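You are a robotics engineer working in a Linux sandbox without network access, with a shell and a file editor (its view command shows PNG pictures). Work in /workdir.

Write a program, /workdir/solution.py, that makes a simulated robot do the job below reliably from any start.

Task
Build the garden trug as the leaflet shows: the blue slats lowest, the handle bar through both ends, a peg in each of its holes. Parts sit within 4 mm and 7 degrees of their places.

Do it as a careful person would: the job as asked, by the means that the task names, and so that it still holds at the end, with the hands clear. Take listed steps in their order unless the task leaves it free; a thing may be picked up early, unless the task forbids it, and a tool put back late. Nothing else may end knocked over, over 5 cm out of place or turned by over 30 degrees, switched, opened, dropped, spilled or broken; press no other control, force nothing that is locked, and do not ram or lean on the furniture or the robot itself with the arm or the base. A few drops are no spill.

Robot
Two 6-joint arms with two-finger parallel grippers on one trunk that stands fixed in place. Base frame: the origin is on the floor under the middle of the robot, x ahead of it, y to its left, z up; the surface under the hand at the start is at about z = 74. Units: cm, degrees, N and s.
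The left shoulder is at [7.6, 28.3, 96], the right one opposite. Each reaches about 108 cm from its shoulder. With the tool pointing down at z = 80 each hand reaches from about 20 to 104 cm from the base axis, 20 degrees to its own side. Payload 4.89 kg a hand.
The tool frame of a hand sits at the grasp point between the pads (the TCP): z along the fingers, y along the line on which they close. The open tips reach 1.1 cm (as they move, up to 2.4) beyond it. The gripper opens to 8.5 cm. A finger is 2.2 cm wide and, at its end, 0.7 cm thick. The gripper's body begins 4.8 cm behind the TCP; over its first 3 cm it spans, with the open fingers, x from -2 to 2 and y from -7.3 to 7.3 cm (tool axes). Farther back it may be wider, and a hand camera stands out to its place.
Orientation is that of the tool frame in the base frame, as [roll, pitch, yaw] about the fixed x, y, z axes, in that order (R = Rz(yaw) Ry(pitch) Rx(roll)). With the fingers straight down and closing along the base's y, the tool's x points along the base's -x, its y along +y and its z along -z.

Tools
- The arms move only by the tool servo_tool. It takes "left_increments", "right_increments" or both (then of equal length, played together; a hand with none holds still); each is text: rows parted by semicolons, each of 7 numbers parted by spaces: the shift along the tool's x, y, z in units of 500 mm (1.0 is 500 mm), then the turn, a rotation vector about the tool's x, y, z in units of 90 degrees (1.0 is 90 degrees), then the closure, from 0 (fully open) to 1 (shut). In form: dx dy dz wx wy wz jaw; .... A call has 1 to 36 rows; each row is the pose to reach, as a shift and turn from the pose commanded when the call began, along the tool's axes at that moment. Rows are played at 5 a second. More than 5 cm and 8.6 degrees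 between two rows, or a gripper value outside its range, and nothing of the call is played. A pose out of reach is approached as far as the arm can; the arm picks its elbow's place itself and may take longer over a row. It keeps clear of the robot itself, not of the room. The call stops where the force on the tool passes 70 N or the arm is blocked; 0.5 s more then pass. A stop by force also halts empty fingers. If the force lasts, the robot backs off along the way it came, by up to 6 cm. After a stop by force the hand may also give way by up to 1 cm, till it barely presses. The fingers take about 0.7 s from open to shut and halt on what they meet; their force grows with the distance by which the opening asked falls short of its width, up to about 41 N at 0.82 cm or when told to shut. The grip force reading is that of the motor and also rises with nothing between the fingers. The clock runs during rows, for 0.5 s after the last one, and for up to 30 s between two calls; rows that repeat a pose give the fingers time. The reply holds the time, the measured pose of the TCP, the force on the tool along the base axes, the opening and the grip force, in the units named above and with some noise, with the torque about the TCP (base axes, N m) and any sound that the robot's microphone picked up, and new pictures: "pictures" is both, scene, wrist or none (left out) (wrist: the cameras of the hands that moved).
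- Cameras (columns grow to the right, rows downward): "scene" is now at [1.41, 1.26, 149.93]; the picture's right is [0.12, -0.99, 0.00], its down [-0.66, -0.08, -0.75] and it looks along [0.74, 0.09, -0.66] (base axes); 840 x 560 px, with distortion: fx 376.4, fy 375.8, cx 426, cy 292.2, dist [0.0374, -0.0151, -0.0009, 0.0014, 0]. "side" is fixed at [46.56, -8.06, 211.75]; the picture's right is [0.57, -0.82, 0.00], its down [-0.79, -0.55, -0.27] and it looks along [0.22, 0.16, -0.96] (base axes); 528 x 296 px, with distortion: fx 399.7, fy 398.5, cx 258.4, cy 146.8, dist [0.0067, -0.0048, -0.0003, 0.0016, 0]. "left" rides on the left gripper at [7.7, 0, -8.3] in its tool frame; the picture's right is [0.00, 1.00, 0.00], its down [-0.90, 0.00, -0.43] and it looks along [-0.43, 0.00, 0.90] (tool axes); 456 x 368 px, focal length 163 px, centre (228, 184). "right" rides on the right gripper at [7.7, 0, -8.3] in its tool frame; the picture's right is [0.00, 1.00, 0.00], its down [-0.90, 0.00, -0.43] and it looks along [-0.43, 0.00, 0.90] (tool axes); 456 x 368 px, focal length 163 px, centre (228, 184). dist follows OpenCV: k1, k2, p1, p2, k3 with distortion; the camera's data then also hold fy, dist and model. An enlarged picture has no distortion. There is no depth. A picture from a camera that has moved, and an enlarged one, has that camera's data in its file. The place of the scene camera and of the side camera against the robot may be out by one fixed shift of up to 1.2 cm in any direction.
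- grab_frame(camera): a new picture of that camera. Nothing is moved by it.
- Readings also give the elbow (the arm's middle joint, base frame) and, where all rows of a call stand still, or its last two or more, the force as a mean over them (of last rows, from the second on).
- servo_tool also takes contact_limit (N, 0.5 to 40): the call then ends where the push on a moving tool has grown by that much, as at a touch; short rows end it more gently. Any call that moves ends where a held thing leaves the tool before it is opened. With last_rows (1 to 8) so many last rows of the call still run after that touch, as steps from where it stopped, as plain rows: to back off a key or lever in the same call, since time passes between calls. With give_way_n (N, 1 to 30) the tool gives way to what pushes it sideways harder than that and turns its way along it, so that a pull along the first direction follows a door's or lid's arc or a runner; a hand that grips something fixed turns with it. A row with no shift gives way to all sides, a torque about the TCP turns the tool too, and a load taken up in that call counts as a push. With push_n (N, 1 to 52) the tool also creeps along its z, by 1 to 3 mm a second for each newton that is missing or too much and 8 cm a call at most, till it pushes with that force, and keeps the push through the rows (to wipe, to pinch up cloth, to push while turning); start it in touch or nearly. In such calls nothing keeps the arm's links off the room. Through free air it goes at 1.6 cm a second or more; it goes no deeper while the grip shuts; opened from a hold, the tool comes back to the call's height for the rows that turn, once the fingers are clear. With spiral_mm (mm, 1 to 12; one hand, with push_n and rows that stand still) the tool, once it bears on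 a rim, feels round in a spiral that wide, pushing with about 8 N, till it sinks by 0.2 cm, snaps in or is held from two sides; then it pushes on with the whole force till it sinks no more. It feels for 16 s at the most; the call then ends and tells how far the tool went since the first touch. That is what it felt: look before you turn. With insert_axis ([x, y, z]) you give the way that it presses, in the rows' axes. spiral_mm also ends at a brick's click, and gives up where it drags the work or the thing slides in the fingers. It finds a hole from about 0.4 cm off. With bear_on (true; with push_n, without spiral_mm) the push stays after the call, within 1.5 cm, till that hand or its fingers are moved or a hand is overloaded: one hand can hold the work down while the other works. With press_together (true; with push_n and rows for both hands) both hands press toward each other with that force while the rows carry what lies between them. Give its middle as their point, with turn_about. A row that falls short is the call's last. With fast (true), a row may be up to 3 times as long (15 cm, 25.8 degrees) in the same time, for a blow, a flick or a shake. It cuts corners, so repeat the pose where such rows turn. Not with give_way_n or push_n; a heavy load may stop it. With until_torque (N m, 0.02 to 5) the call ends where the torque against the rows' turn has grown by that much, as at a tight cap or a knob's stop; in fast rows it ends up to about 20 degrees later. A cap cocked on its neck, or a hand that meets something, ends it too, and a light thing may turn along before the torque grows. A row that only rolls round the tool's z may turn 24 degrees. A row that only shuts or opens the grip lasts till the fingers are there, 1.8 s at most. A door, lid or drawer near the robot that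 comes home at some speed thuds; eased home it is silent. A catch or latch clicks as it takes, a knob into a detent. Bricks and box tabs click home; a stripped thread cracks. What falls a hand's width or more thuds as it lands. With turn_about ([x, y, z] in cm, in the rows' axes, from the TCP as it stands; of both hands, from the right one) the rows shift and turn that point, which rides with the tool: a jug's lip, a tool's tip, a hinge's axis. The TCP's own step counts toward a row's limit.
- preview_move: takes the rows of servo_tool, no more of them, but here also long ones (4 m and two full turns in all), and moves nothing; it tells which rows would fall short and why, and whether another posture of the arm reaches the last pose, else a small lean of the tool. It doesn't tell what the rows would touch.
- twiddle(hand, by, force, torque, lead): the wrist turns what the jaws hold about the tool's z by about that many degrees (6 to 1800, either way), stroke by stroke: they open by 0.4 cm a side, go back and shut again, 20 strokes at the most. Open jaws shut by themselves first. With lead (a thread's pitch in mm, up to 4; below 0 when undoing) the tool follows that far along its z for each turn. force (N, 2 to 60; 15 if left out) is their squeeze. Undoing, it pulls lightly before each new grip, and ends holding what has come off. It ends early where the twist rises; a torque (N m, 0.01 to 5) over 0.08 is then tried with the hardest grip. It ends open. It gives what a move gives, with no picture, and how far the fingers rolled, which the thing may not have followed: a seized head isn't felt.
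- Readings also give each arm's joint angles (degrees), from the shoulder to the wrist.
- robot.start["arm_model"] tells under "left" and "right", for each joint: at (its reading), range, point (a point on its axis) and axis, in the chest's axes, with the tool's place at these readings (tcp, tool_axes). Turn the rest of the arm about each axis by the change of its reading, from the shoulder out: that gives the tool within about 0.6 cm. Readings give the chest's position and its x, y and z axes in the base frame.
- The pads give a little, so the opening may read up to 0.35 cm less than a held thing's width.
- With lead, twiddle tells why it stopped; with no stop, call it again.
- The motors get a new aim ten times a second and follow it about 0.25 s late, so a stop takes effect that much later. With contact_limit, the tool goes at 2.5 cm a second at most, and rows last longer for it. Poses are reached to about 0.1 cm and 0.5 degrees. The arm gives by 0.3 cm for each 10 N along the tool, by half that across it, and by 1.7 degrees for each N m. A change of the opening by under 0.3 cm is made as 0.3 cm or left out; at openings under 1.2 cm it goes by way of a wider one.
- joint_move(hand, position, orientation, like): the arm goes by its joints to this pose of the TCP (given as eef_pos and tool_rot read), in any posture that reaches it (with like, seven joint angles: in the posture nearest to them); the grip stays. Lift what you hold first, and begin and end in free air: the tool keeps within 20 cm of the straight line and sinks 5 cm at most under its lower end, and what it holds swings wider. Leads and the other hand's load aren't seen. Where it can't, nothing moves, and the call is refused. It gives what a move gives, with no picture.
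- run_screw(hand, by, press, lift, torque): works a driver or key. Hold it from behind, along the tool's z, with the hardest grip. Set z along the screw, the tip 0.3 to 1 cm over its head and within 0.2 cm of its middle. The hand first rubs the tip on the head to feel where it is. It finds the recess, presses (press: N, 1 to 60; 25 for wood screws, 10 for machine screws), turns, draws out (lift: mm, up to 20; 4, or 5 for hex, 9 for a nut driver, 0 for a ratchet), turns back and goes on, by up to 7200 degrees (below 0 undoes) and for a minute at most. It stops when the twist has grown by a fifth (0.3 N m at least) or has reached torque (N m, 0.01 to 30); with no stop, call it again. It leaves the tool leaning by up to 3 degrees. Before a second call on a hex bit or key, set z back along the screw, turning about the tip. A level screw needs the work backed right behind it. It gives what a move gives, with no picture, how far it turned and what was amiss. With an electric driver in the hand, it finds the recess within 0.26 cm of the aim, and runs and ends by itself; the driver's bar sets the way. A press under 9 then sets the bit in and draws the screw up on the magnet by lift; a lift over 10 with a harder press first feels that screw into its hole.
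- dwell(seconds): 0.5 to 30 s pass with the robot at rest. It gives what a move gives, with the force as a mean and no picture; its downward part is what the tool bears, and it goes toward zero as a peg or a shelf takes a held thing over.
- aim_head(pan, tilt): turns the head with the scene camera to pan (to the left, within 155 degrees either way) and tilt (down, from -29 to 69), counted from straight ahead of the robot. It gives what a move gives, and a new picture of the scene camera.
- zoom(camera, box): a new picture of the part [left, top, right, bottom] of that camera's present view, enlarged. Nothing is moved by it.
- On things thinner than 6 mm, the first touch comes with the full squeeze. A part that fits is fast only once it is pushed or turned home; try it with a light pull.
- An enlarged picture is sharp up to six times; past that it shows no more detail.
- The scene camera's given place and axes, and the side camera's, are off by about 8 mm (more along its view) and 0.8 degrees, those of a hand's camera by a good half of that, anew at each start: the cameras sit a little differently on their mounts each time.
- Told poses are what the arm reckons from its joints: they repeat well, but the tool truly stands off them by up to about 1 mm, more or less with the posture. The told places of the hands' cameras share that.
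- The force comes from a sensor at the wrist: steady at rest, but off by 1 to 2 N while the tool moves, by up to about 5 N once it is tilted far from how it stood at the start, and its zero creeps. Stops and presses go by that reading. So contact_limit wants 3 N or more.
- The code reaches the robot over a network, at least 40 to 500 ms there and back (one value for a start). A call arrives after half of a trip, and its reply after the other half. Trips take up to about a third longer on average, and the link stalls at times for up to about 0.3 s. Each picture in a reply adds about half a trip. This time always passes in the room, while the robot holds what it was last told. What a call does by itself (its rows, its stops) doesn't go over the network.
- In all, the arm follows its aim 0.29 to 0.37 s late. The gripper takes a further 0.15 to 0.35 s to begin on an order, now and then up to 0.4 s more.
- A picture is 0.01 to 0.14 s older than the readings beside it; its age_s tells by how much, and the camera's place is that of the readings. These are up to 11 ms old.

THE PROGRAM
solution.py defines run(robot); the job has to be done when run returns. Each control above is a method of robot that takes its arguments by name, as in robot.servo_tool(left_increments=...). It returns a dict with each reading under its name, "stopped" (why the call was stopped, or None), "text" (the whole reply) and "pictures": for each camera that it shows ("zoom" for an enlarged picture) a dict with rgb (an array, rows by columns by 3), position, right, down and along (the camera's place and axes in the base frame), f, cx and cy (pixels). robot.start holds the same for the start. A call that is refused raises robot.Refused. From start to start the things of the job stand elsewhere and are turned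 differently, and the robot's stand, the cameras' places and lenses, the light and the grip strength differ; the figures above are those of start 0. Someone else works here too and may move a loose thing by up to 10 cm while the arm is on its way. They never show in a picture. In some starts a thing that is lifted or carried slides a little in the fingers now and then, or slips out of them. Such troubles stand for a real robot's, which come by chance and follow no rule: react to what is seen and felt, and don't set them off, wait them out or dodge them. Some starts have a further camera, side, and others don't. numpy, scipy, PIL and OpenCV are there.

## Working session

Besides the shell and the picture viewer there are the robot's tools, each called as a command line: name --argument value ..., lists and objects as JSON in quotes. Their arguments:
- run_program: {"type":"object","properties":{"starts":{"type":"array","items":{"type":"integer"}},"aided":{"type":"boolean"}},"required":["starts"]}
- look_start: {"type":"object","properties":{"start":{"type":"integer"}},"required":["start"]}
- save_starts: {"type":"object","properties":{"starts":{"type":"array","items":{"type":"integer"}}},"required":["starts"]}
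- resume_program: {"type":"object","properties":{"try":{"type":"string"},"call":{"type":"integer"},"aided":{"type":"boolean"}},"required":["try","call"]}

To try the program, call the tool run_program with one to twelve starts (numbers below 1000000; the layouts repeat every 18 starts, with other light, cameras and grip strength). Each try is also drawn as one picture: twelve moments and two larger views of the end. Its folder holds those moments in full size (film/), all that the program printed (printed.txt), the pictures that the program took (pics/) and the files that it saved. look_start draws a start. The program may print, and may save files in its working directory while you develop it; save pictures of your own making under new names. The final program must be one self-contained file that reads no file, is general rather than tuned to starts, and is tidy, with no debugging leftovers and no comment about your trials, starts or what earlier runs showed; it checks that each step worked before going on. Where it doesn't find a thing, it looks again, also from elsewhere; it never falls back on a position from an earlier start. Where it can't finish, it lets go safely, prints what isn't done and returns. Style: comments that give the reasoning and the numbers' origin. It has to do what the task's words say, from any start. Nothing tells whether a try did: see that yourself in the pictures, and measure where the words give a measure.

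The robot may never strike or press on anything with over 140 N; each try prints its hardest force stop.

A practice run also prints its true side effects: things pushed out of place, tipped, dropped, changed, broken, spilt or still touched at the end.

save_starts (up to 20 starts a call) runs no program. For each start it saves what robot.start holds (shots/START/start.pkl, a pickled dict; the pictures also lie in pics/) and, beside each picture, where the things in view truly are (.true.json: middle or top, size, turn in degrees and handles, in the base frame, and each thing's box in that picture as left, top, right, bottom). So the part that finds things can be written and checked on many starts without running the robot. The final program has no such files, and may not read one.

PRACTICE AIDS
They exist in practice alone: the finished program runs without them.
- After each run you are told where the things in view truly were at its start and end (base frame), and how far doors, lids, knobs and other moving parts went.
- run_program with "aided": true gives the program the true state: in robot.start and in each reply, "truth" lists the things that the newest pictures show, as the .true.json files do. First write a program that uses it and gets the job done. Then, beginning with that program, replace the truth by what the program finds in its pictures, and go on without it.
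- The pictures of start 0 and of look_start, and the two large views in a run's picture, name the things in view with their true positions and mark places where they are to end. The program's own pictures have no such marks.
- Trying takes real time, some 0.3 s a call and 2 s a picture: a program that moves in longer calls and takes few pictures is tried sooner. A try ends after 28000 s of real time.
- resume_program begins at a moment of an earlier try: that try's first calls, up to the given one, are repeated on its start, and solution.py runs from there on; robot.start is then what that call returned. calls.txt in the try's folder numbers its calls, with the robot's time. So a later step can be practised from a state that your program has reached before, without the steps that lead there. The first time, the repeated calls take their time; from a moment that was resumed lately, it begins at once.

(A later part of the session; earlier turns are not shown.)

```bash
cd /workdir; sed -n 1,185p src/c_vision.py
```

```text
# --------------------------------------------------------------------------------------------
# Seeing
# --------------------------------------------------------------------------------------------

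# The stretch of table that the arms can work on: x from, x to, y from, y to.
AREA = (42.0, 125.0, -50.0, 72.0)
# How far a pose may be off, as shifts and turns: for a thing that stands square on the table,
# and for one that may lie any way.
RESTING = (2.0, 2.0, 0.04, 0.05, 0.05, 10.0)
FREE = (1.0, 1.0, 1.0, 10.0, 10.0, 10.0)


class Camera:
    """What is learnt about a camera: how it sits on its mount, and how it renders the table."""

    def __init__(self, name):
        self.name, self.error, self.tint = name, np.eye(4), None


class Shot:
    """A camera at one place, with the parts of the robot that may stand in its way."""

    def __init__(self, camera, told, stances, own=()):
        self.camera, self.told = camera, told
        self.solids = [*own, *(solid for stance in stances for solid in stance.hand)]
        # The caps of the joints stand out of the links' model by up to 1.5 cm.
        self.links = [(a, b, radius + 1.5) for stance in stances for a, b, radius in stance.links]
        self.error = np.eye(4)

    @property
    def pose(self):
        return self.told @ self.camera.error @ self.error

    def hides(self, points, things=()):
        eye, hidden = self.pose[:3, 3], np.zeros(len(points), bool)
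        for thing in (*self.solids, *things):
            hidden |= thing.hides(points, eye)
        for a, b, radius in self.links:
            beads = np.linspace(a, b, int(norm(b - a) / 3) + 2)
            hidden |= line_distance(beads[:, None], points, eye).min(0) < radius
        return hidden


class View:
    """One picture, free of distortion."""

    def __init__(self, shot, picture):
        self.shot, self.picture = shot, picture
        # The told centre counts from a pixel's corner, array indices from its middle.
        self.f, self.centre = picture["f"], np.array([picture["cx"], picture["cy"]]) - 0.5
        self.size = np.array(picture["rgb"].shape[1::-1])
        self.masks = None

    def rgb(self):
        return self.picture["rgb"].astype(np.float32)

    def project(self, points):
        local = put(inv(self.shot.pose), points)
        depth = local[..., 2]
        return self.centre + self.f * local[..., :2] / np.maximum(depth, 0.5)[..., None], depth

    def contains(self, pixels, depth, border=5):
        return (depth > 2) & ((pixels > border) & (pixels < self.size - 1 - border)).all(-1)

    def shows(self, points, things=()):
        return self.contains(*self.project(points)) & ~self.shot.hides(points, things)

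    def on_plane(self, pixels, height):
        """Where the rays through the pixels meet a level plane (nan if they do not)."""
        T = self.shot.pose
        rays = np.c_[(pixels - self.centre) / self.f, np.ones(len(pixels))] @ T[:3, :3].T
        return T[:3, 3] + rays * ((height - T[2, 3]) / np.where(rays[:, 2] < -0.05, rays[:, 2],
                                                                np.nan))[:, None]

    def chroma(self):
        """Log ratios of red and of blue to green, which shading leaves alone, and the green."""
        red, green, blue = np.moveaxis(cv2.GaussianBlur(self.rgb, (0, 0), 0.8) + 3, 2, 0)
        return np.log(red / green), np.log(blue / green), green

    def learn_tint(self, table):
        """Take the commonest colour of the work area as the table's."""
        pixels = np.mgrid[0:self.size[0]:4, 0:self.size[1]:4].reshape(2, -1).T
        points = self.on_plane(pixels, table)
        keep = in_area(points, 10)
        pixels = pixels[keep][~self.shot.hides(points[keep])]
        values = np.stack(self.chroma(), -1)[pixels[:, 1], pixels[:, 0]]
        # The green paint is less red than anything else that covers much of the picture.
        values = values[(values[:, 0] < np.percentile(values[:, 0], 65)) & (values[:, 2] > 40)]
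        tint = np.median(values, axis=0)
        for _ in range(3):
            tint = np.median(values[norm(values[:, :2] - tint[:2]) < 0.1], axis=0)
        self.shot.camera.tint = tint

    def mask(self, colour):
        """Which pixels have that colour. Colours count from the table's: that takes out the
        camera's cast. The limits lie midway between the clusters that the materials form."""
        if self.masks is None:
            red, blue, light = self.chroma()
            tint = self.shot.camera.tint
            red, blue = red - tint[0], blue - tint[1]
            table = np.hypot(red, blue) < 0.07
            light = light / (np.median(light[table]) if table.mean() > 0.1 else tint[2])
            masks = {"table": table & (light > 0.4), "red": red >= 0.6,
                     "wood": (red > 0.14) & (red < 0.6) & (red - blue > 0.12) & (light > 0.2),
                     "blue": (blue - red > 0.16) & (blue > 0.13) & (light > 0.25),
                     "white": (abs(red - blue) < 0.13) & (red + blue > 0.13) & (light > 1.05)}
            masks["parts"] = masks["wood"] | masks["blue"] | masks["red"]
            self.masks = {name: m.astype(np.float32) for name, m in masks.items()}
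            # The leaflet's drawings and whatever stands before it leave gaps in its white.
            for patch in cv2.findContours(masks["white"].astype(np.uint8), cv2.RETR_EXTERNAL,
                                          cv2.CHAIN_APPROX_SIMPLE)[0]:
                cv2.fillConvexPoly(self.masks["white"], cv2.convexHull(patch), 1.0)
        return self.masks[colour]

    def table_top(self, height):
        """The table as a slab: the hull of the largest patch of its colour."""
        paint = cv2.morphologyEx(self.mask("table"), cv2.MORPH_OPEN, np.ones((3, 3)))
        paint = cv2.morphologyEx(paint, cv2.MORPH_CLOSE, np.ones((7, 7))).astype(np.uint8)
        patch = max(cv2.findContours(paint, cv2.RETR_EXTERNAL, cv2.CHAIN_APPROX_SIMPLE)[0],
                    key=cv2.contourArea)
        corners = self.on_plane(cv2.approxPolyDP(cv2.convexHull(patch), 4, True)[:, 0], height)
        corners[:, 2] = 0
        return Thing("table", Shape([np.vstack([corners, corners - 3 * UP])], step=10),
                     shift(z=height))

    def cover(self, things, robot=False):
        """Which pixels the things, and if asked the robot, take up."""
        image = np.zeros(self.size[::-1], np.uint8)
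        blobs = [put(thing.pose, piece) for thing in (*things, *(self.shot.solids if robot else ()))
                 for piece in thing.shape.pieces]
        ball = unit(box((-1, 0, 1), (-1, 0, 1), (-1, 0, 1)))
        for a, b, radius in self.shot.links if robot else ():
            beads = np.linspace(a, b, 5)
            blobs += [np.vstack([p + radius * ball, q + radius * ball])
                      for p, q in zip(beads, beads[1:])]
        for blob in blobs:
            depth = self.project(blob)[1] - 1
            if (ahead := depth > 0).any():
                # What reaches behind the camera is cut off 1 cm before it.
                share = (depth[ahead, None] / (depth[ahead, None] - depth[~ahead]))[..., None]
                cuts = blob[ahead, None] * (1 - share) + blob[~ahead] * share
                pixels = self.project(np.vstack([blob[ahead], *cuts]))[0]
                cv2.fillConvexPoly(image, cv2.convexHull(pixels.astype(np.int32)), 1)
        return cv2.dilate(image, np.ones((3, 3))) > 0

    def evidence(self, colour, known, table):
        """1 where the colour shows unexplained, -1 where it does not, and 0 where that tells
        nothing: something known may be in the way, or wall and floor are the background."""
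        # The leaflet stands behind everything else.
        image = np.where(self.cover([t for t in known if t.shape is not LEAFLET]), 0.0, -1.0)
        same = self.cover([thing for thing in known if colour in (thing.shape.colour, "parts")])
        image[(self.mask(colour) > 0) & ~same] = 1.0
        image[self.cover((), robot=True) & ((image < 0) | (colour == "blue"))] = 0.0
        if colour != "white":
            image[(image > 0) & ~self.cover([table])] = 0.0
        return soft(image)

    def read(self, image, points):
        """The values of a softened image at the points; 0 outside the picture."""
        pixels = np.clip(self.project(points)[0] + 1.5, 0, self.size + 1).astype(int)
        return image[pixels[..., 1], pixels[..., 0]]


def soft(image):
    """The image blurred by a pixel, within a border of zeros."""
    return np.pad(cv2.GaussianBlur(image.astype(np.float32), (0, 0), 1.0), 1)


def in_area(points, margin=0.0):
    return ((points[..., 0] > AREA[0] + margin) & (points[..., 0] < AREA[1] - margin)
            & (points[..., 1] > AREA[2] + margin) & (points[..., 1] < AREA[3] - margin))


class Search:
    """Finds a shape by its colour: inside its outline the colour shows, just outside it not."""

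    def __init__(self, shape, views, known, table, above=-10.0):
        self.shape, self.views, self.known, self.table = shape, views, known, table
        self.evidence = [view.evidence(shape.colour, known, table) for view in views]
        # What is less than `above` over the table is left out: a rack may hide it.
        self.lowest = table.pose[2, 3] + above
```

```bash
cd /workdir; cat src/f_sight.py
```

```text
# --------------------------------------------------------------------------------------------
# Finding the things
# --------------------------------------------------------------------------------------------

# How far one shot may be off once its camera is calibrated: the arm's own error is up to 1 mm.
SLACK = (0.04, 0.04, 0.04, 0.06, 0.06, 0.06)
# How far a held part may be off, in the tool's axes: flat pads let it slide and turn only in
# their plane.
HELD = (0.4, 0.04, 0.4, 0.4, 3.0, 0.3)
# How far a part may be off that has been measured from all sides, or has been put in its seat.
STEADY = (0.2, 0.2, 0.2, 1.5, 1.5, 1.5)
SLAT_IN_RACK = RACK_FLOOR + SLAT_HALF[2]
# The table's height as the task gives it; the calibration measures it.
TABLE_LEVEL = 74.0
# A model that lies right finds nine tenths of its edge points in a picture; one that has locked
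# on to the wrong edges, a board's thickness off, finds two thirds at best.
GOOD_FIT, FAIR_FIT = 0.85, 0.65


def most_lack(thing):
    """How much of a thing's colour may be missing: a peg's thin shank blurs into its background."""
    return 0.4 if thing.shape is PEG else 0.15


class Part(Thing):
    """A part of the trug. In the frame it keeps its seat, a pose against the frame. While it is
    lost it has no pose; its clue is then the last one that it had."""

    def __init__(self, name, shape):
        super().__init__(name, shape, None)
        self.seat, self.clue, self.doubt = None, None, RESTING


class Sight:
    """Keeps the room's things where the cameras show them to be."""

    def __init__(self, rig, room):
        self.rig, self.room = rig, room
        self.frame = Thing("frame", FRAME, None)
        self.leaflet = Thing("leaflet", LEAFLET, None)
        self.block = Thing("block", BLOCK, None)
        self.parts = [Part(name, shape) for name, shape in (
            ("blue slat", BLUE_SLAT), ("blue slat", BLUE_SLAT), ("bar", BAR),
            ("plain slat", PLAIN_SLAT), ("plain slat", PLAIN_SLAT), ("peg", PEG), ("peg", PEG))]

    def search(self, thing, views, above=-10.0):
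        return Search(thing.shape, views, self.room.besides(thing), self.room.table, above)

    def enter(self, thing, T):
        thing.pose = T
        self.room.things = self.room.besides(thing) + [thing]

    def forget(self, *things):
        self.room.things = self.room.besides(*things)
        for thing in things:
            thing.pose = None

    def lose(self, part):
        part.clue, part.seat = part.pose, None
        self.forget(part)

    def follow_frame(self):
        for part in self.parts:
            if part.seat is not None:
                part.pose = self.frame.pose @ part.seat

    def best_fit(self, thing, starts, views, doubt, handle=None, enough=GOOD_FIT,
                 reaches=(0.5, 0.4, 0.3, 0.18, 0.1)):
        """Fit the thing from one start after another, till one fits well enough; keep the best."""
        best = (-1.0, None)
        for start in starts:
            thing.pose = start
            unknowns = [loose(thing, doubt, handle)]
            share = fit(views, [thing], unknowns, self.room.things, reaches)[thing]
            best = max(best, (share, thing.pose), key=lambda entry: entry[0])
            if share > enough:
                break
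        thing.pose = best[1]
        return best[0]

    @staticmethod
    def slack(views):
        return [Unknown(shot, "error", SLACK, expected=np.eye(4))
                for shot in dict.fromkeys(view.shot for view in views)]

    # ---- the first look round

    def first_look(self):
        """Find everything that the head's camera shows, and calibrate the cameras on the way."""
        self.forget(self.frame, self.block, *self.parts)
        found = self.search(self.frame, [self.scan()]).sweep(0, range(0, 180, 5))
        if not found or found[0][0] < 0.35:
            raise Trouble("the frame is not to be seen")
        self.enter(self.frame, found[0][1])
        self.calibrate()
        self.scan()
        self.enter(self.frame, self.frame.pose)
        self.take_stock()

    def scan(self):
        """Start afresh with the table and the leaflet. Returns the view that shows them."""
        rig, room = self.rig, self.room
        level = room.level if room.table else TABLE_LEVEL
        rig.aim_head(np.array([80.0, 10.0, level + 4]))
        view = rig.look(None, box((50, 110), AREA[2:], (level, level + 26)), 0)
        view.learn_tint(level)
        room.table, room.things = view.table_top(level), []
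        sheet = Thing("sheet", SHEET, None)
        found = self.search(sheet, [view]).sweep(0, range(-140, -39, 5))
        if found and found[0][0] > 0.5:
            sheet.pose = found[0][1]
            fit([view], [sheet], [loose(sheet)], [], (1.0, 0.6, 0.3))
            self.enter(self.leaflet, sheet.pose)
        return view

    def calibrate(self):
        """Learn how the three cameras sit, with the frame as the gauge.

        A wrong mount makes the frame seem to move as the hand turns, so each hand looks from
        four attitudes that differ as much as its reach allows.
        """
        rig, room, frame = self.rig, self.room, self.frame
        sightings = []
        for arm in rig.arms:
            attitudes = []

            def novelty(direction, distance, T):
                spread = min((2 * np.sqrt(max(0.0, 3 - np.sum(T[:3, :3] * A))) for A in attitudes),
                             default=-direction[2])
                slant = norm(direction[:2]) if attitudes else 0.0
                return min(spread, 2.2) + slant / 2 - abs(distance - 29) / 15

            for _ in range(4):
                if not room.outlook(arm, frame.corners, room.besides(frame), novelty, margin=3.0):
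                    break
                attitudes.append(arm.pose[:3, :3])
                if arm.camera.tint is None:
                    rig.look(arm, frame.corners, 99).learn_tint(room.level)
                sightings.append(self.sight_frame(rig.look(arm, frame.corners, 3.0)))
            room.park()
        sightings.append(self.sight_frame(rig.look(None, frame.corners, 4.0)))
        views, first = [view for view, _ in sightings], sightings[0][1]
        frame.pose = shift(*first[:2, 3], room.level) @ turn("z", heading(first))
        for view, seen in sightings:
            view.shot.error = inv(view.shot.pose) @ frame.pose @ inv(seen) @ view.shot.pose
        cameras = dict.fromkeys(view.shot.camera for view in views)
        unknowns = [loose(frame, (3, 3, 0.4, 0.05, 0.05, 5)),
                    *(Unknown(camera, "error", (1, 1, 1, 0.8, 0.8, 0.8), expected=np.eye(4))
                      for camera in cameras), *self.slack(views)]
        share = fit(views, [frame], unknowns, room.things, (0.18, 0.18, 0.18, 0.1))[frame]
        # If the frame was moved meanwhile, no mounts can bring the shots into agreement.
        if share < FAIR_FIT or max(norm(view.shot.error[:3, 3]) for view in views) > 0.3:
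            for camera in cameras:
                camera.error = np.eye(4)
            raise Trouble("the cameras do not agree on where the frame stands")
        rig.shots = {}
        room.table.pose = shift(z=frame.pose[2, 3])

    def sight_frame(self, view):
        """The view, and where the frame seems to be in it."""
        frame, believed = self.frame, self.frame.pose
        rough = self.search(frame, [view]).climb(believed, (2, 2, 0.5, 0, 0, 3), rounds=8)[1]
        # A wall's two faces are easily mixed up, so further starts lie that far round the first.
        jolts = [np.zeros(6), *np.random.default_rng(0).normal(size=(30, 6)) * (1, 1, 1, 0, 0, 2)]
        doubt = (1, 1, 1, 0.7, 0.7, 3)
        self.best_fit(frame, (rough @ twist(jolt) for jolt in jolts), [view], doubt,
                      reaches=(1.0, 0.7, 0.5, 0.3, 0.3, 0.18))
        # So wide a search may end on shadows or on things nearby; a narrow one does not.
        rough = shift(*frame.middle) @ turn("z", heading(frame.pose)) @ shift(*-FRAME.middle)
        share = self.best_fit(frame, (rough @ twist(0.3 * jolt) for jolt in jolts), [view], doubt,
                              enough=0.93, reaches=(0.3, 0.3, 0.18, 0.18))
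        seen, frame.pose = frame.pose, believed
        if share < FAIR_FIT:
            raise Trouble("the frame is not where it was")
        return view, seen

    def overview(self):
        """Three enlarged views of the head's camera that cover the work area."""
        level, (x, y) = self.room.level, self.frame.pose[:2, 3]
        return [self.rig.look(None, box((x - 28, x + 20), (y + a, y + b), (level, level + 10)), 0)
                for a, b in ((-55, -8), (-24, 24), (8, 55))]

    def take_stock(self):
        """Find the things as they are laid out: slats in racks, the rest square on the table."""
        views = self.overview()
        self.check_frame(views)
        # The height of a thing's origin, and the step in which headings are tried.
        layouts = {PEG: (PEG_HALF, 180), BAR: (BAR_SIDE, 3), BLOCK: (0, 10)}
        for thing in (*self.parts, self.block):
            racked = thing.shape not in layouts
            height, step = (SLAT_IN_RACK, 4) if racked else layouts[thing.shape]
            search = self.search(thing, views, RACK_TOP + 0.2 if racked else -10.0)
            rack = Thing("rack", RACK, None)
            for score, T in search.sweep(height, range(0, 180, step)):
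                if score < (0.3 if thing.shape is PEG else 0.55):
                    break
                self.enter(thing, T)
                if racked:
                    self.enter(rack, raised(T, -SLAT_IN_RACK))
                # A racked slat shows so few edges that it fits well even a thickness off.
                starts = (T @ turn("z", yaw) @ shift(y=aside) for yaw in (0, -2.5, 2.5)
                          for aside in (0, -0.45, 0.45, -0.9, 0.9))
                if self.best_fit(thing, starts, views, RESTING, enough=0.96) > FAIR_FIT:
                    rack.pose = raised(thing.pose, -SLAT_IN_RACK)
                    break
                self.forget(thing, rack)

    # ---- keeping track

    def confirm(self, thing, views, doubt=RESTING):
        """Refine the pose of a thing at rest. False if it is not there, None if it is hidden."""
        believed, others = thing.pose, self.room.besides(thing)
        probes = put(believed, thing.shape.probes)
        if max(view.shows(probes, others).mean() for view in views) < 0.3:
            return None
        # A wide search finds a thing that has shifted, but may lock on to a neighbouring edge.
        fits = []
        for reaches in ((0.18, 0.18, 0.1), (0.5, 0.3, 0.18, 0.1)):
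            thing.pose = believed
            unknowns = [loose(thing, doubt), *self.slack(views)]
            fits.append((fit(views, [thing], unknowns, others, reaches)[thing], thing.pose))
        share, thing.pose = max(fits, key=lambda entry: entry[0])
        # A long part that was moved along itself still has most of its edges in place, but
        # one end of the model then sticks out.
        if share > FAIR_FIT and self.search(thing, views).lack(thing.pose) < most_lack(thing):
            return True
        thing.pose = believed
        return False

    def find_in_hand(self, arm, views):
        """Find a held part, which may have slid down or swung between the pads."""
        part, pads, believed = arm.load, arm.pads, arm.load.pose

        def starts():
            yield believed
            search = self.search(part, views)
            for angle in (3, 15):
                spread = (0.4, 0, 0.8, 0, angle, 0)
                yield search.climb(raised(believed, -0.5), spread, pads, rounds=7, count=400)[1]
            for drop, angle in itertools.product((0.6, 1.2, 1.8, 0), (0, -4, 4)):
                yield raised(pads @ turn("y", angle) @ inv(pads) @ believed, -drop)

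        if self.best_fit(part, starts(), views, HELD, pads) < 0.5:
            part.pose = believed
            raise Trouble(f"the {part.name} does not show in the hand")
        arm.hold(part)

    def check_frame(self, views):
        """Make sure of the frame. If it has been moved, find it again, with the parts in it."""
        frame, believed = self.frame, self.frame.pose
        if self.confirm(frame, views) is False:
            inside = [part for part in self.parts if part.seat is not None]
            whole = Shape(FRAME.pieces + [put(part.seat, piece) for part in inside
                                          for piece in part.shape.pieces], "parts", grain=1.2)
            (x, y), yaw, views = believed[:2, 3], round(heading(believed)), self.overview()
            search = Search(whole, views, self.room.besides(frame, *inside), self.room.table)
            for _, frame.pose in search.sweep(0, range(yaw - 40, yaw + 41, 5),
                                              (x - 16, x + 16, y - 16, y + 16)):
                self.follow_frame()
                if fit(views, [frame], [loose(frame)], self.room.things)[frame] > FAIR_FIT:
                    break
            else:
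                frame.pose = believed
                self.follow_frame()
                raise Trouble("the frame is not to be seen")
        self.follow_frame()
        return differ(FRAME, frame.pose, believed) < 1.0

    def review(self):
        """With the arms parked, check the frame and the parts that still lie about."""
        views = self.overview()
        self.check_frame(views)
        for part in self.parts:
            if part.pose is not None and part.seat is None and self.confirm(part, views) is False:
                self.lose(part)

    # ---- looking for what is lost

    def survey(self, spot):
        """Views of a spot from the head and from two places of each hand, all far apart."""
        rig, room = self.rig, self.room
        near, wide = (box((-half, half), (-half, half), (0, 3)) + (*spot[:2], room.level)
                      for half in (8, 18))
        views = [rig.look(None, wide)]
        gazes = [unit(near.mean(0) - views[0].shot.pose[:3, 3])]

        def novelty(direction, distance, T):
            return 2 * min(norm(direction - gaze) for gaze in gazes) - abs(distance - 29) / 20

        for arm in rig.arms:
            for _ in range(2):
                if room.outlook(arm, near, room.things, novelty, margin=3.0):
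                    views.append(rig.look(arm, wide))
                    gazes.append(arm.pose[:3, 2])
            room.park()
        return views

    def recognise(self, part, views, spot, hints):
        """Look in the views for a part in any attitude, round the spot and at the hinted poses."""
        search, best = self.search(part, views), (0.0, None)
        starts = [(T, STEADY) for T in hints]
        for cloud in search.clouds(spot):
            starts += [(T, FREE) for score, T in search.poses_in(cloud)[:4] if score > 0]
        for start, doubt in starts:
            share = self.best_fit(part, [start], views, doubt,
                                  reaches=(0.7, 0.5, 0.3, 0.3, 0.18, 0.1))
            # A part rests on something, and does not pass through anything.
            gap = min(part.gap(thing, 1.0) for thing in (self.room.table, *self.room.things))
            if gap > -0.5 and share > (FAIR_FIT if gap < 0.3 else GOOD_FIT):
                lack, score = search.lack(part.pose), search.scores(part.pose[None])[0]
                # Of two that fit about equally, a hinted pose is the likelier.
                merit = share - lack + score / 2 + 0.1 * (doubt is STEADY)
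                if lack < most_lack(part) and merit > best[0]:
                    best = (merit, part.pose)
        part.pose = None
        if best[1] is not None:
            self.enter(part, best[1])
            part.doubt = STEADY

    def hunt(self, part, hints=()):
        """Look for a lost part with all cameras: first where it was last, then behind the
        frame, which hides much from the head, then all over the table."""
        x, y = self.frame.pose[:2, 3]
        spots = [(x + a, y + b) for a, b in ((9, 0), (5, -28), (5, 28), (-16, -14), (-16, 18))]
        if part.clue is not None:
            spots, hints = [part.clue[:2, 3], *spots], [part.clue, *hints]
        for spot in spots:
            self.recognise(part, self.survey(spot), spot, hints)
            if part.pose is not None:
                break
        part.clue = None
```

```bash
cd /workdir; cat src/g_plan.py
```

```text
# --------------------------------------------------------------------------------------------
# Grips, and the ways of the parts into their places
# --------------------------------------------------------------------------------------------

# The open fingers clear a part by this much on each side when they take it, when they take it
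# in a tight spot, and when they let it go.
TAKING, TIGHT, LEAVING = 0.9, 0.35, 0.55
# The hand looks at a part from this far above its hold.
HOVER = 5.0


class Hold:
    """A way to hold a part: the tool's pose in the part's frame, and the width between the pads.

    use tells how far it gets the part: "fit" into its place, "pass" only to the other hand,
    "shift" only to another spot on the table.
    """

    def __init__(self, tool, width, cost=0.0, use="fit", play=TAKING):
        self.tool, self.width, self.cost, self.use = tool, width, cost, use
        self.opening = width + 2 * play

    def tight(self):
        return Hold(self.tool, self.width, self.cost + 4, self.use, TIGHT)


def pinch(corner, lean, width, spin=0):
    """The tool's pose with the fingertips' lower corner level with that frame's origin. It leans
    about the line on which the pads close, so that these stay flat on the part."""
    tips = corner @ shift(z=FINGER_HALF * abs(np.sin(np.radians(lean))))
    return tips @ turn("y", lean) @ turn("z", spin) @ DOWN @ shift(z=-fingertip(width))


def slat_holds():
    # By its faces, the tips reach 2.3 cm down a slat: 3 mm short of the rack's rails.
    _, thick, wide = SLAT_HALF
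    for along, lean in itertools.product(range(-8, 9, 2), range(-30, 31, 10)):
        yield Hold(pinch(shift(along, 0, wide - 2.3), lean, 2 * thick), 2 * thick,
                   abs(along) / 4 + abs(lean) / 12)
    # One that lies flat is taken by its edges, with the tips 2 mm above the table.
    for along, lean in itertools.product((0, -3.5, 3.5, -7, 7, -9.3, 9.3), (0, -12, 12, -24, 24)):
        yield Hold(pinch(turn("x", 90) @ shift(along, 0, 0.2 - thick), lean, 2 * wide), 2 * wide,
                   abs(along) / 8 + abs(lean) / 8, "pass")


def bar_holds():
    # The bar's last 3.2 cm stay outside the frame, so it is held 1.3 from its end. The tips
    # stay 3 mm above the table.
    width, depth = 2 * BAR_SIDE, 0.3 - BAR_SIDE
    for lean, spin in itertools.product((8, 15, 25), (0, 180)):
        yield Hold(pinch(shift(1.3 - BAR_HALF, 0, depth), -lean, width, spin), width,
                   abs(lean - 15) / 15)
    # With its holes turned sideways, or its end out of reach, it has to change hands.
    for roll, along, lean in itertools.product((0, 90), (0, -6, 6, -12, 12), (0, -20, 20)):
        yield Hold(pinch(turn("x", roll) @ shift(along, 0, depth), lean, width), width,
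                   abs(along) / 8 + abs(lean) / 12, "pass")


def peg_holds():
    # A peg's head ends 1.5 mm from the wall, so the fingers may take it off their middle. With
    # the steep leans the tips end 2 mm above the table when the peg lies on its side.
    head = 2 * HEAD_RADIUS
    sides = [(lean, side) for lean in (0, -15, 15, -30, 30) for side in (0, -0.5, 0.5)]
    sides += [(sign * lean, sign * (FINGER_HALF * np.cos(np.radians(lean)) - 0.6))
              for lean in (45, 55) for sign in (-1, 1)]
    for lean, side in sides:
        yield Hold(pinch(shift(side, 0, PEG_NECK + 0.45), lean, head), head,
                   abs(lean) / 20 + abs(side))
    # One that lies in a tight spot is taken by its head, its neck, its shank or its two ends.
    lying = turn("y", 90) @ shift(z=0.2 - HEAD_RADIUS)
    grips = ((1.6, 0, head), (0.4, 0, head), (-1.2, 0, 2 * SHANK_RADIUS), (0, 90, 2 * PEG_HALF))
    for rank, (along, yaw, width) in enumerate(grips):
        for lean, spin in itertools.product((0, -20, 20, -35, 35), (0, 180)):
            yield Hold(pinch(shift(z=along) @ lying @ turn("z", yaw), lean, width, spin), width,
                       3 + rank + abs(lean) / 20, "shift")


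@functools.cache
def holds(shape):
    """The holds to choose from, the best first: near the part's middle and upright."""
    found = list({BAR: bar_holds, PEG: peg_holds}.get(shape, slat_holds)())
    return sorted(found + [hold.tight() for hold in found], key=lambda hold: hold.cost)


def rough_holds(part, level):
    """Holds from straight above for a slat or bar that leans on something, by whatever edges
    stick out. They are good enough to lay it down square elsewhere."""
    length = part.pose[:3, 0]
    if part.shape is PEG or abs(length[2]) > 0.7:
        return []
    above = shift(*part.middle) @ spanned(length, np.cross(UP, length))
    section = put(inv(above), part.corners)
    width, found = np.ptp(section[:, 1]), []
    for along in np.linspace(1.4 - part.shape.half[0], part.shape.half[0] - 1.4, 7):
        depth = min(-section[:, 2].min(), 2.0, put(above, (along, 0, 0))[2] - level - 0.25)
        found += [Hold(inv(part.pose) @ pinch(above @ shift(along, 0, -depth), 0, width, spin),
                       width, 1 + abs(along) / 8, "shift") for spin in (0, 180)]
    return found + [hold.tight() for hold in found]


def twins(shape, T):
    """The poses that look the same as T. A peg may be turned any way about its axis."""
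    if shape is PEG:
        T = nearest_twin(PEG, T, turn("y", -90) if abs(T[2, 2]) < 0.9 else np.eye(4))
        return [T @ turn("z", spin) for spin in range(0, 360, 15)]
    return [T @ twin for twin in shape.turns]


def backed(T, distance):
    """The tool drawn back from a hold: upward, as far as the plane of its pads allows."""
    closing = T[:3, 1]
    return shift(*distance * unit(UP - closing * closing[2] - abs(closing[2]) * T[:3, 2])) @ T


def descent(T):
    """Poses on the hand's way down to a hold."""
    return [T, backed(T, HOVER / 2), backed(T, HOVER)]


class Way:
    """How a part goes in: its poses against the host, from free air to where it is let go.

    With each pose comes the point of the part that has to be right there, since the hand's
    attitude can only be set to a quarter of a degree. The mouth is where it gets narrow.
    """

    def __init__(self, poses, keys, mouth, cost=0.0, begun=None):
        self.poses, self.keys, self.mouth, self.cost = poses, keys, mouth, cost
        # The whole way, if this is only the rest of it.
        self.begun = begun

    def rest_from(self, T):
        """What is left of the way for a part at T, from 1 cm back; None if it is not on it."""
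        first = self.poses[0]
        direction = unit(self.poses[-1][:3, 3] - first[:3, 3])
        marks = [(P[:3, 3] - first[:3, 3]) @ direction for P in self.poses]
        gone = (T[:3, 3] - first[:3, 3]) @ direction
        distance, angle = apart(shift(*gone * direction) @ first, T)
        if not 1.5 < gone < marks[-1] + 1.5 or distance > 3 or angle > 25:
            return None
        here, ahead = shift(*(gone - 1) * direction) @ first, np.searchsorted(marks[:-1], gone - 1)
        return Way([here, *self.poses[ahead:]], [put(inv(here), self.mouth), *self.keys[ahead:]],
                   self.mouth, self.cost, self)


class Place:
    """A place in the trug: the shape that belongs there, its pose against the host, its ways in."""

    def __init__(self, name, shape, host, seat, ways):
        self.name, self.shape, self.host, self.seat, self.ways = name, shape, host, seat, ways
        self.part = None

    @property
    def pose(self):
        return self.host.pose @ self.seat

    def open_ways(self, T):
        """The ways for a part at T: if it is part way in, only the rest of that one."""
        local = inv(self.host.pose) @ T
        begun = [rest for way in self.ways if (rest := way.rest_from(local))]
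        return sorted(begun, key=lambda way: apart(way.poses[0], local)[1])[:1] or self.ways

    def begun_by(self, part):
        """Those of the part's look-alike poses in which it is on a way in already."""
        return [T for T in twins(part.shape, part.pose) if self.open_ways(T)[0].begun]


def slat_place(name, shape, frame, side, row):
    groove, half = shift(y=side * GROOVE_Y), SLAT_HALF[2]
    bottom = FLOOR + 2 * row * half
    # Above the grooves the sloping walls end at z = 13.9; the rails end at RAIL_TOP.
    halts = (14.6, RAIL_TOP + 0.7, bottom + 0.08)
    return Place(name, shape, frame, raised(groove, bottom + half), [
        Way([raised(groove, z + half) @ turn("z", spin) for z in halts],
            [(0, 0, -half)] * 3, (0, side * GROOVE_Y, RAIL_TOP)) for spin in (0, 180)])


def bar_place(frame):
    # The tip halts 1 cm before each wall. Once the bar is in the first window, the point at the
    # frame's middle is kept right, which shares an error of its direction between the two.
    tips = (-WALL_OUT - 1, WALL_IN - 1, BAR_HALF)
    return Place("the bar through both ends", BAR, frame, shift(z=WINDOW_Z), [
        Way([side @ shift(tip - BAR_HALF, 0, WINDOW_Z) for tip in tips],
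            [(BAR_HALF, 0, 0), (BAR_HALF - tips[1], 0, 0), (0, 0, 0)],
            put(side, (-WALL_OUT, 0, WINDOW_Z))) for side in (np.eye(4), turn("z", 180))])


def peg_place(bar, end):
    # The tip halts 2.7 and 0.6 cm above the bar, and 5 mm down the bore, just before the head
    # passes the wall's top. Where the fingers have no room beside the wall, they let the peg go
    # with its shank half in, and it sinks home.
    seat, shank = shift(end * BORE_X, 0, BAR_SIDE - PEG_NECK), PEG_HALF + PEG_NECK
    halts = (shank + 2.7, shank + 0.6, shank - 0.5)
    return Place("a peg in the bar", PEG, bar, seat, [
        Way([raised(seat, z) @ turn("z", spin) for z in (*halts, last)],
            [(0, 0, -PEG_HALF)] * 4, (end * BORE_X, 0, BAR_SIDE), cost)
        for last, cost in ((0.15, 0.0), (1.3, 2.0)) for spin in range(0, 360, 15)])


# --------------------------------------------------------------------------------------------
# Planning
# --------------------------------------------------------------------------------------------

# What it costs, in the terms of holds and strains, to pass a part on or to set it down first.
PASSING, SHIFTING = 9.0, 18.0


def cheapest(options):
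    return min(options, key=lambda option: option[0], default=(np.inf, None))


class Planner:
    """Chooses how a part gets to one place, with the room as it is now."""

    def __init__(self, room, place):
        self.room, self.rig, self.place, self.ways_in = room, room.rig, place, {}

    def way_in(self, arm, hold, ways=None, slack=0.0):
        """The easiest (strain, way) into the place with that hold."""
        if ways is None:
            if (arm, hold) not in self.ways_in:
                self.ways_in[arm, hold] = self.way_in(arm, hold, self.place.ways)
            return self.ways_in[arm, hold]
        best = (np.inf, None)
        for way in ways if hold.use == "fit" else ():
            if way.cost < best[0]:
                poses = [self.place.host.pose @ station @ hold.tool for station in way.poses]
                poses += [backed(poses[-1], 2), backed(poses[-1], 4)]
                strain = self.room.strain(arm, poses[::-1], hold.width + 2 * LEAVING, slack=slack)
                if strain < np.inf:
                    strain += way.cost + arm.linkage.twisting(poses[0])
                    best = cheapest([best, (strain, way)])
        return best

    def pick_up(self, part):
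        """The easiest (cost, arm, hold, pose of the part as the hold counts it, way in).

        Without a way in, the part has to be passed to the other hand or set down first.
        """
        best, poses = (np.inf,), self.place.begun_by(part) or twins(part.shape, part.pose)
        choices = [(hold, poses) for hold in holds(part.shape)]
        choices += [(hold, [part.pose]) for hold in rough_holds(part, self.room.level)]
        for (hold, poses), arm in itertools.product(choices, self.rig.arms):
            cost = hold.cost + norm(part.middle - arm.linkage.base) / 60
            for twin in poses:
                T = twin @ hold.tool
                least = cost + {"fit": 0.0, "pass": PASSING, "shift": SHIFTING}[hold.use]
                # A lying peg has to be between pads that close level.
                if least >= best[0] or T[2, 2] > -0.4 or part.shape is PEG and abs(T[2, 1]) > 0.2:
                    continue
                strain = self.room.strain(arm, descent(T), hold.opening)
                if least + strain >= best[0]:
                    continue
                ways = self.place.open_ways(twin)
                more, way = self.way_in(arm, hold, ways if ways[0].begun else None)
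                if way is None:
                    more = PASSING if any(self.partners(arm, hold)) else SHIFTING
                total = cost + strain + arm.linkage.twisting(T) + more
                best = cheapest([best, (total, arm, hold, twin, way)])
        return best

    def frees(self, part, step):
        """Whether the part can slide by that step, and then lies where a hand can get at it."""
        start, others = part.pose, self.room.besides(part)
        stages = [Thing(part.name, part.shape, shift(*share * step) @ start)
                  for share in np.linspace(0, 1, 7)]
        gaps = np.array([[stage.gap(thing, 0.3) for thing in others] for stage in stages])
        if ((gaps[1:] < np.maximum(gaps[0] - 0.1, -0.25)).any()
                or not self.room.above_table(stages[-1].corners).all()):
            return False
        part.pose = stages[-1].pose
        cost, part.pose = self.pick_up(part)[0], start
        return cost < np.inf

    def push(self, part):
        """For a part that lies too close to something for the fingers to get round it: (arm,
        poses of the shut fingers before and after they push it into the open), or None."""
        room, centre = self.room, put(part.pose, part.shape.pieces[0].mean(0))
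        axis = unit(part.pose[:3, part.shape.lengthwise] * (1, 1, 0) + 1e-6)
        for length, angle in itertools.product((4, 8, 12), range(0, 360, 15)):
            ahead = put(turn("z", angle), axis)
            if not self.frees(part, length * ahead):
                continue
            # The tips are 2 mm above the table, in line with the part's weight. They come down
            # 1.9 cm behind it and touch it after about 1 cm.
            line = centre - np.outer(np.arange(0, 20, 0.1), ahead)
            corner = shift(*line[part.distance(line) > 1.9][0, :2], room.level + 0.2)
            for lean, arm, yaw in itertools.product((0, -20, 20, -40, 40), self.rig.arms,
                                                    range(0, 360, 15)):
                T = pinch(corner @ turn("z", yaw), lean, 0)
                path = [shift(*gone * ahead) @ T for gone in np.linspace(0, length + 1, 7)]
                if (room.strain(arm, descent(T), 0) < 3
                        and room.strain(arm, [*path, backed(path[-1], HOVER)], 0, (), part) < 3):
                    return arm, T, path[-1]
        return None

    def partners(self, giver, own):
        """With the part in the giver's own hold: (turn by which a hold counts the part, hold) for
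        each way in which the other hand can take it over, 3 cm clear, and bring it in."""
        if own.use == "shift" or self.place.shape is PEG:
            return
        taker, hand = self.rig.other(giver), Gripper.at(own.width).solids(own.tool)
        fitting = (hold for hold in holds(self.place.shape) if self.way_in(taker, hold)[1])
        for hold in itertools.islice(fitting, 25):
            for twin in self.place.shape.turns:
                tool = twin @ hold.tool
                pairs = itertools.product(hand, Gripper.at(hold.opening).solids(tool))
                if tool[:3, 2] @ own.tool[:3, 2] > -0.3 and all(a.gap(b, 4) >= 3 for a, b in pairs):
                    yield twin, hold

    def spots(self, part, heights):
        """Points over the table before the robot, the nearest to the part first. They keep the
        part's length from the table's edge, and lie where both arms reach well."""
        points = box(range(54, 80, 5), range(-20, 36, 7), np.add(heights, self.room.level))
        points = points[[self.room.above_table(point + box((-5, 5), (-19, 19), (0,))).all()
                         for point in points]]
        return points[np.argsort(norm(points - part.middle) / 3 + norm(points - (62, 5, 70)))]

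    def meeting(self, giver, held):
        """How to pass the load on: (giver's pose, turn by which the hold counts the part, hold
        of the other hand), or None. The hands meet in a V, low over the table."""
        room, part, taker, own = self.room, giver.load, self.rig.other(giver), held.tool
        for twin, hold in self.partners(giver, held):
            tool, opening = twin @ hold.tool, hold.opening
            level = swing(unit(tool[:3, 2] + own[:3, 2]), -UP)
            for spot, yaw in itertools.product(self.spots(part, (9, 15, 23)), range(0, 360, 30)):
                P = shift(*spot) @ turn("z", yaw) @ level
                poses = [P @ tool, backed(P @ tool, HOVER)]
                # The arms must not cross.
                wrists = unit(put(P @ tool, (0, 0, -20)) - put(P @ own, (0, 0, -20)))
                if (wrists @ unit(taker.linkage.base - giver.linkage.base) < 0.4
                        or min(giver.linkage.spare(P @ own), *map(taker.linkage.spare, poses)) < 3):
                    continue
                stance, leaving = giver.stance(P @ own), backed(P @ own, HOVER)
                if (room.gap(giver, stance, ()) >= 1.5
                        and room.strain(taker, poses, opening, [giver.bare(P @ own)], part) < 2
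                        and room.strain(giver, [leaving], giver.opening,
                                        [Stance(taker.linkage, poses[0], opening)], part) < 2):
                    return P @ own, twin, hold
        return None

    def resting_pose(self, arm):
        """Where to set the load down: square on the table, with room all round. A slat or bar
        runs across before the robot; a lying peg points its tip away from it."""
        part, room = arm.load, self.room
        axis = arm.grip[:3, part.shape.lengthwise]
        # The tool leans so that the part's axis is level, unless it holds a peg upright.
        upright = part.shape is PEG and abs(axis[2]) > 0.8
        lean = np.degrees(np.arctan2(axis[2], axis[0])) * (abs(axis[1]) < 0.7) + 90 * upright
        level = DOWN @ turn("y", (lean + 90) % 180 - 90)
        direction = level[:3, 0] if upright else level[:3, :3] @ axis
        wanted = (180,) if part.shape is PEG else (90, -90)
        yaws = [yaw + off - np.degrees(np.arctan2(direction[1], direction[0]))
                for off in (0, -25, 25, -50, 50, 90, -90) for yaw in wanted]
        lowest = min(put(level @ arm.grip, part.shape.corners)[:, 2].min(),
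                     put(level, Gripper.at(arm.opening).shape.corners)[:, 2].min() - 0.1)
        for margin, yaw in itertools.product((4.0, 2.0, 1.0), yaws):
            for spot in self.spots(part, (0.1,)):
                T = turn("z", yaw) @ level
                T[:3, 3] = (*(spot - put(T, arm.grip[:3, 3]))[:2], spot[2] - lowest)
                there = Thing(part.name, part.shape, T @ arm.grip)
                if (all(there.gap(thing, margin) >= margin for thing in room.besides(part))
                        and room.strain(arm, [T, raised(T, HOVER)], arm.opening + 2 * LEAVING) < 3):
                    return T
        return None
```

```bash
cd /workdir; cat src/h_job.py
```

```text
# --------------------------------------------------------------------------------------------
# The job
# --------------------------------------------------------------------------------------------

# About so many mishaps are put right before the job is given up; grave ones weigh more.
PATIENCE = 18
# A real grip is never quite the planned one, so it may fall short of the plan's margins.
GRIP_SLACK = 0.35


class Job:
    def __init__(self, robot):
        self.rig = Rig(robot)
        self.room = Room(self.rig)
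        self.sight = Sight(self.rig, self.room)
        self.frame = frame = self.sight.frame
        self.bar = next(part for part in self.sight.parts if part.shape is BAR)
        rows = ("a blue slat in its groove", BLUE_SLAT), ("a plain slat on a blue one", PLAIN_SLAT)
        self.stages = [[slat_place(name, shape, frame, side, row) for side in (-1, 1)]
                       for row, (name, shape) in enumerate(rows)]
        self.stages += [[bar_place(frame)], [peg_place(self.bar, end) for end in (-1, 1)]]
        self.ready = self.inspected = False
        # The place being filled, what the present hold is good for, and how often it was tried.
        self.target, self.use, self.tries = None, None, 0

    # ---- taking and giving

    def approach(self, arm, T, hold):
        self.rig.set_opening(arm, hold.opening)
        self.room.go(arm, backed(T, HOVER))

    def close_on(self, arm, part, hold):
        """From above the part, go down and grip it; if that fails, come back up empty."""
        rig, T = self.rig, part.pose @ hold.tool
        rig.move(arm, [backed(T, HOVER - 1)], 1.0)
        if rig.move(arm, [T], 0.6, contact_limit=4.0) and apart(arm.pose, T)[0] > 0.3:
            fault = f"the fingers met something on the way down to the {part.name}"
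        else:
            rig.set_opening(arm, 0)
            # The pads give by up to 0.35 cm. In a rough hold the part may turn as they close.
            least = 0.3 if hold.use == "shift" else hold.width - 0.45
            if least < arm.opening < hold.width + 0.3:
                arm.hold(part)
                self.use, self.tries = hold.use, 0
                return
            fault = f"the fingers shut to {arm.opening} cm on the {part.name}"
        self.let_go(arm, hold.opening)
        raise Trouble(fault)

    def let_go(self, arm, opening=None):
        arm.load = None
        self.rig.set_opening(arm, opening or arm.opening + 2 * LEAVING + 0.05)
        self.rig.move(arm, [backed(arm.aim, 4)], 1.0)

    def reach_for(self, arm, part, hold, twin):
        """Bring the hand over the part, and make sure that all is still as it was."""
        rig, sight = self.rig, self.sight
        part.pose = twin
        self.approach(arm, twin @ hold.tool, hold)
        if not sight.check_frame([rig.look(None, self.frame.corners, 4.0)]):
            raise Trouble("the frame has been moved")
        views = [rig.look(arm, part.corners), rig.look(None, part.corners, 4.0)]
        if not sight.confirm(part, views, part.doubt) or differ(part.shape, part.pose, twin) > 1:
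            sight.lose(part)
            raise Trouble(f"the {part.name} is not where it was")
        # Heights show least well from above, but the part does not reach into the table.
        sunk = max(0.0, self.room.level - part.corners[:, 2].min())
        part.pose = raised(nearest_twin(part.shape, part.pose, twin), sunk)

    def take(self, arm, part, hold, twin, lift):
        self.reach_for(arm, part, hold, twin)
        try:
            self.close_on(arm, part, hold)
        except Trouble:
            self.sight.lose(part)
            raise
        if lift:
            self.rig.move(arm, [raised(arm.aim, HOVER)], 1.0)

    def push_out(self, part, arm, start, end):
        """Push a part over the table. It may turn or roll on the way, so it is then looked for."""
        rig, T = self.rig, part.pose
        self.reach_for(arm, part, Hold(inv(T) @ start, 0, play=0), T)
        part.pose = end @ inv(start) @ T
        self.sight.lose(part)
        if not rig.move(arm, [start], 0.6, contact_limit=4.0):
            rig.move(arm, [end], 0.5, contact_limit=4.0)
        rig.move(arm, [backed(arm.aim, HOVER)], 1.0)

    def pass_on(self, giver, T, twin, hold):
        """Take the load to the meeting and give it into the other hand."""
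        rig, part, taker = self.rig, giver.load, self.rig.other(giver)
        part.pose = part.pose @ twin
        giver.hold(part)
        self.room.go(giver, T)
        self.approach(taker, part.pose @ hold.tool, hold)
        views = [rig.look(camera, part.corners) for camera in (taker, giver, None)]
        self.sight.find_in_hand(giver, views)
        self.close_on(taker, part, hold)
        self.let_go(giver)

    def set_down(self, arm, T):
        """Put the load down with the tool at T or, without a T, on whatever is right below it."""
        part = arm.load
        if T is None:
            T = raised(arm.aim, self.room.level - part.corners[:, 2].min())
        else:
            self.room.go(arm, raised(T, 3))
        self.rig.move(arm, [T], 0.4, contact_limit=3.0)
        self.let_go(arm)
        self.sight.lose(part)

    # ---- putting in

    def watch(self, arm, place, hold, way, before=()):
        """Post the other hand where its camera sees the part go in, across the head's gaze and
        clear of the arm, also at the poses that it takes before."""
        host, part = place.host.pose, Thing("part", place.shape, None)
        poses = [host @ station @ hold.tool for station in (*way.poses[1::-1], *way.poses[2:])]
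        stances = [Stance(arm.linkage, T, hold.width + 2 * LEAVING, part, inv(hold.tool))
                   for T in (*poses, backed(poses[-1], 4), *before)]
        points = put(host @ way.poses[1], place.shape.probes[::7])
        gaze = unit(points.mean(0) - self.rig.head_picture["position"])

        def merit(direction, distance, T):
            return norm(np.cross(direction, gaze)) - distance / 40

        self.room.outlook(self.rig.other(arm), points, self.room.besides(arm.load), merit, stances)

    def views_of(self, arm, place, part):
        """The part and its place, from all three cameras."""
        in_bar = place.host is self.bar
        points = np.vstack([part.corners, put(place.pose, part.shape.corners) if in_bar
                            else self.frame.corners])
        return [self.rig.look(camera, points, 3.5 if in_bar else 1.0)
                for camera in (arm, None, self.rig.other(arm))]

    def measure(self, arm, place):
        """See the load against its host, and with that its grip."""
        sight, part, host = self.sight, arm.load, place.host
        views = self.views_of(arm, place, part)
        sight.find_in_hand(arm, views)
        things = list(dict.fromkeys((part, self.frame, host)))
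        before = [thing.pose for thing in things]
        unknowns = [loose(part, HELD, arm.pads), loose(self.frame), *sight.slack(views)]
        if host is self.bar:
            # The bar can slide in the windows, but has little other play.
            unknowns.append(loose(host, (0.3, 0.05, 0.04, 0.5, 0.15, 0.15), host.pose))
        if min(fit(views, things, unknowns, self.room.things).values()) < FAIR_FIT:
            for thing, T in zip(things, before):
                thing.pose = T
            raise Trouble(f"the {part.name} and its place do not show as they should")
        if host is self.bar:
            host.seat = inv(self.frame.pose) @ host.pose
        sight.follow_frame()
        arm.hold(part)

    def guide(self, arm, goal, key, pace=0.6):
        """Bring the load to the goal pose, with its key point exact. A chamfer that shifts the
        frame into line may stop the first push; the second is a little firmer."""
        load = arm.load
        error = Rotation.from_matrix(goal[:3, :3] @ load.pose[:3, :3].T).as_rotvec(degrees=True)
        if abs(error).max() > 0.3:
            pivot = shift(*put(load.pose, key))
            self.rig.move(arm, [pivot @ twist(np.r_[0, 0, 0, error]) @ inv(pivot) @ arm.aim], 0.5)
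        # Whole steps of the arm's 1 mm lattice are carried out as they are asked.
        for limit in (4.0, 7.0):
            step = np.round(put(goal, key) - put(load.pose, key), 1)
            path = [shift(*step) @ arm.aim]
            stopped = step.any() and self.rig.move(arm, path, pace, contact_limit=limit)
            if not stopped or norm(put(goal, key) - put(load.pose, key)) < 0.25:
                return
        raise Trouble(f"the {load.name} met something on its way in")

    def align(self, arm, place, station, key):
        """Measure and correct until the load stands at the station."""
        for _ in range(4):
            self.measure(arm, place)
            goal = place.host.pose @ station
            settled = differ(place.shape, arm.load.pose, goal) < 0.25
            self.guide(arm, goal, key)
            if settled:
                return
        raise Trouble(f"the {arm.load.name} does not come in line with its place")

    def insert(self, arm, place, way):
        part, host = arm.load, place.host
        if not way.begun:
            self.room.go(arm, host.pose @ way.poses[0] @ inv(arm.grip))
        for step, (station, key) in enumerate(zip(way.poses, way.keys)):
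            if step:
                self.guide(arm, host.pose @ station, key, 0.5)
            # The bar is checked in its seat, too: the pegs need both its holes outside.
            if station is not way.poses[-1] or part is self.bar:
                self.align(arm, place, station, key)
            # If the part has swung between the pads, the hand now leans and needs other room.
            # Its model is about 5 mm too large where that tells.
            deepest = arm.bare(host.pose @ way.poses[-1] @ inv(arm.grip))
            if not step and self.room.gap(arm, deepest, ()) < -0.5:
                raise Trouble(f"the {part.name} has shifted so that the hand has no room")
            if host is self.bar and put(station, (0, 0, -PEG_HALF))[2] < BAR_SIDE - 0.3:
                # With its tip in the bore, the peg draws the bar to the middle, where its head
                # clears the wall.
                host.seat = shift(-host.seat[0, 3]) @ host.seat
                self.sight.follow_frame()
                self.guide(arm, host.pose @ station, key, 0.3)
        self.let_go(arm)
        part.pose = nearest_twin(part.shape, place.pose, part.pose)
        if not (self.sight.confirm(part, self.views_of(arm, place, part), STEADY)
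                and self.note_seat(part, place)):
            self.sight.lose(part)
            raise Trouble(f"the {part.name} does not sit in its place")

    def note_seat(self, part, place):
        """Count the place as done if the part sits there, well within the task's 4 mm and 7°."""
        T = nearest_twin(part.shape, part.pose, place.pose)
        distance, angle = apart(T, place.pose)
        if distance < 0.3 and angle < 5:
            part.pose, part.seat, place.part = T, inv(self.frame.pose) @ T, part
        return place.part is part

    def deliver(self, arm, place):
        """Get the load on from where it is: in, to the other hand, or else back on the table.
        A hold that has failed three times is given up for a fresh one."""
        planner, part = Planner(self.room, place), arm.load
        self.tries += 1
        hold = Hold(inv(arm.grip), arm.opening, use="shift" if self.tries > 3 else self.use)
        if hold.use != "shift":
            self.sight.check_frame([self.rig.look(None, self.frame.corners, 4.0)])
        ways = place.open_ways(part.pose)
        way = planner.way_in(arm, hold, ways, GRIP_SLACK)[1]
        if ways[0].begun and not way:
            self.guide(arm, place.host.pose @ ways[0].begun.poses[0], ways[0].keys[0])
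        if way:
            self.watch(arm, place, hold, way)
            self.insert(arm, place, way)
        elif meeting := planner.meeting(arm, hold):
            self.pass_on(arm, *meeting)
        else:
            self.set_down(arm, planner.resting_pose(arm) if self.tries <= 5 else None)

    # ---- the order of the work

    def open_places(self):
        """The places still open in the first stage that is not done, the farthest first."""
        for stage in self.stages:
            if places := [place for place in stage if place.part is None]:
                return sorted(places, key=lambda place: -place.pose[0, 3])
        return []

    def fit_next(self, places):
        """Find the parts for these places, and bring one of them as far as one hand can."""
        sight = self.sight
        self.room.park()
        sight.review()
        parts = [part for part in sight.parts
                 if part.shape is places[0].shape and part.seat is None]
        for part in sight.parts:
            # A part that lies unseen might be knocked over, so none stays lost for long.
            if part.pose is None and (part in parts or part.clue is not None or not self.target):
                sight.hunt(part, [place.pose for place in places if part in parts])
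        parts = [part for part in parts if part.pose is not None]
        if not parts:
            raise Trouble(f"there is nothing to be seen that makes {places[0].name}", weight=6)
        if any(self.note_seat(part, place) for part in parts for place in places):
            return
        # A part that is half in comes first.
        begun = [([part], place) for part in parts for place in places if place.begun_by(part)]
        parts, self.target = begun[0] if begun else (parts, places[0])
        planner = Planner(self.room, self.target)
        plan = cheapest([(*planner.pick_up(part), part) for part in parts])
        if plan[0] == np.inf:
            if push := planner.push(parts[0]):
                self.push_out(parts[0], *push)
                return
            sight.lose(parts[0])
            raise Trouble(f"no hand can get at the {parts[0].name}", weight=4)
        _, arm, hold, twin, way, part = plan
        if way:
            self.watch(arm, self.target, hold, way, descent(twin @ hold.tool))
        self.take(arm, part, hold, twin, lift=not begun)
        if way:
            self.insert(arm, self.target, way)

    def inspect(self):
        """A last look at what could have been knocked out, the bar and the pegs: a part that
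        does not show is looked for again."""
        self.room.park()
        views = self.sight.overview()
        self.sight.check_frame(views)
        for place in itertools.chain(*self.stages[2:]):
            if self.sight.search(place.part, views).lack(place.part.pose) > 0.45:
                self.sight.lose(place.part)
                place.part = None
        self.inspected = True

    def advance(self):
        """Do the next piece of work."""
        loaded = [arm for arm in self.rig.arms if arm.load]
        if not self.ready:
            self.room.park()
            self.sight.first_look()
            self.ready = True
        elif loaded:
            self.deliver(loaded[0], self.target)
        elif places := self.open_places():
            self.fit_next(places)
        else:
            self.inspect()

    def attempt(self, step, *arguments):
        """Take a step and report what goes wrong in it. Returns the patience that it has cost."""
        try:
            try:
                step(*arguments)
            except Dropped as drop:
                self.sight.lose(drop.thing)
                self.rig.move(drop.arm, [backed(drop.arm.aim, 3)], 1.0)
                raise
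        except Exception as trouble:
            print(f"Trouble: {trouble}.")
            return getattr(trouble, "weight", 3)
        # Passing a part back and forth has to come to an end, too.
        return 0.2

    def build(self):
        patience, places = PATIENCE, list(itertools.chain(*self.stages))
        while patience > 0 and not (self.inspected and all(place.part for place in places)):
            patience -= self.attempt(self.advance)
        # Whatever is still held is put down, and the hands are taken away.
        for arm, self.tries in itertools.product(self.rig.arms, (3, 5)):
            if arm.load:
                self.attempt(self.deliver, arm, self.target)
        self.attempt(self.room.park)
        for place in places:
            if place.part is None:
                print(f"Not done: {place.name}.")


def run(robot):
    Job(robot).build()
```

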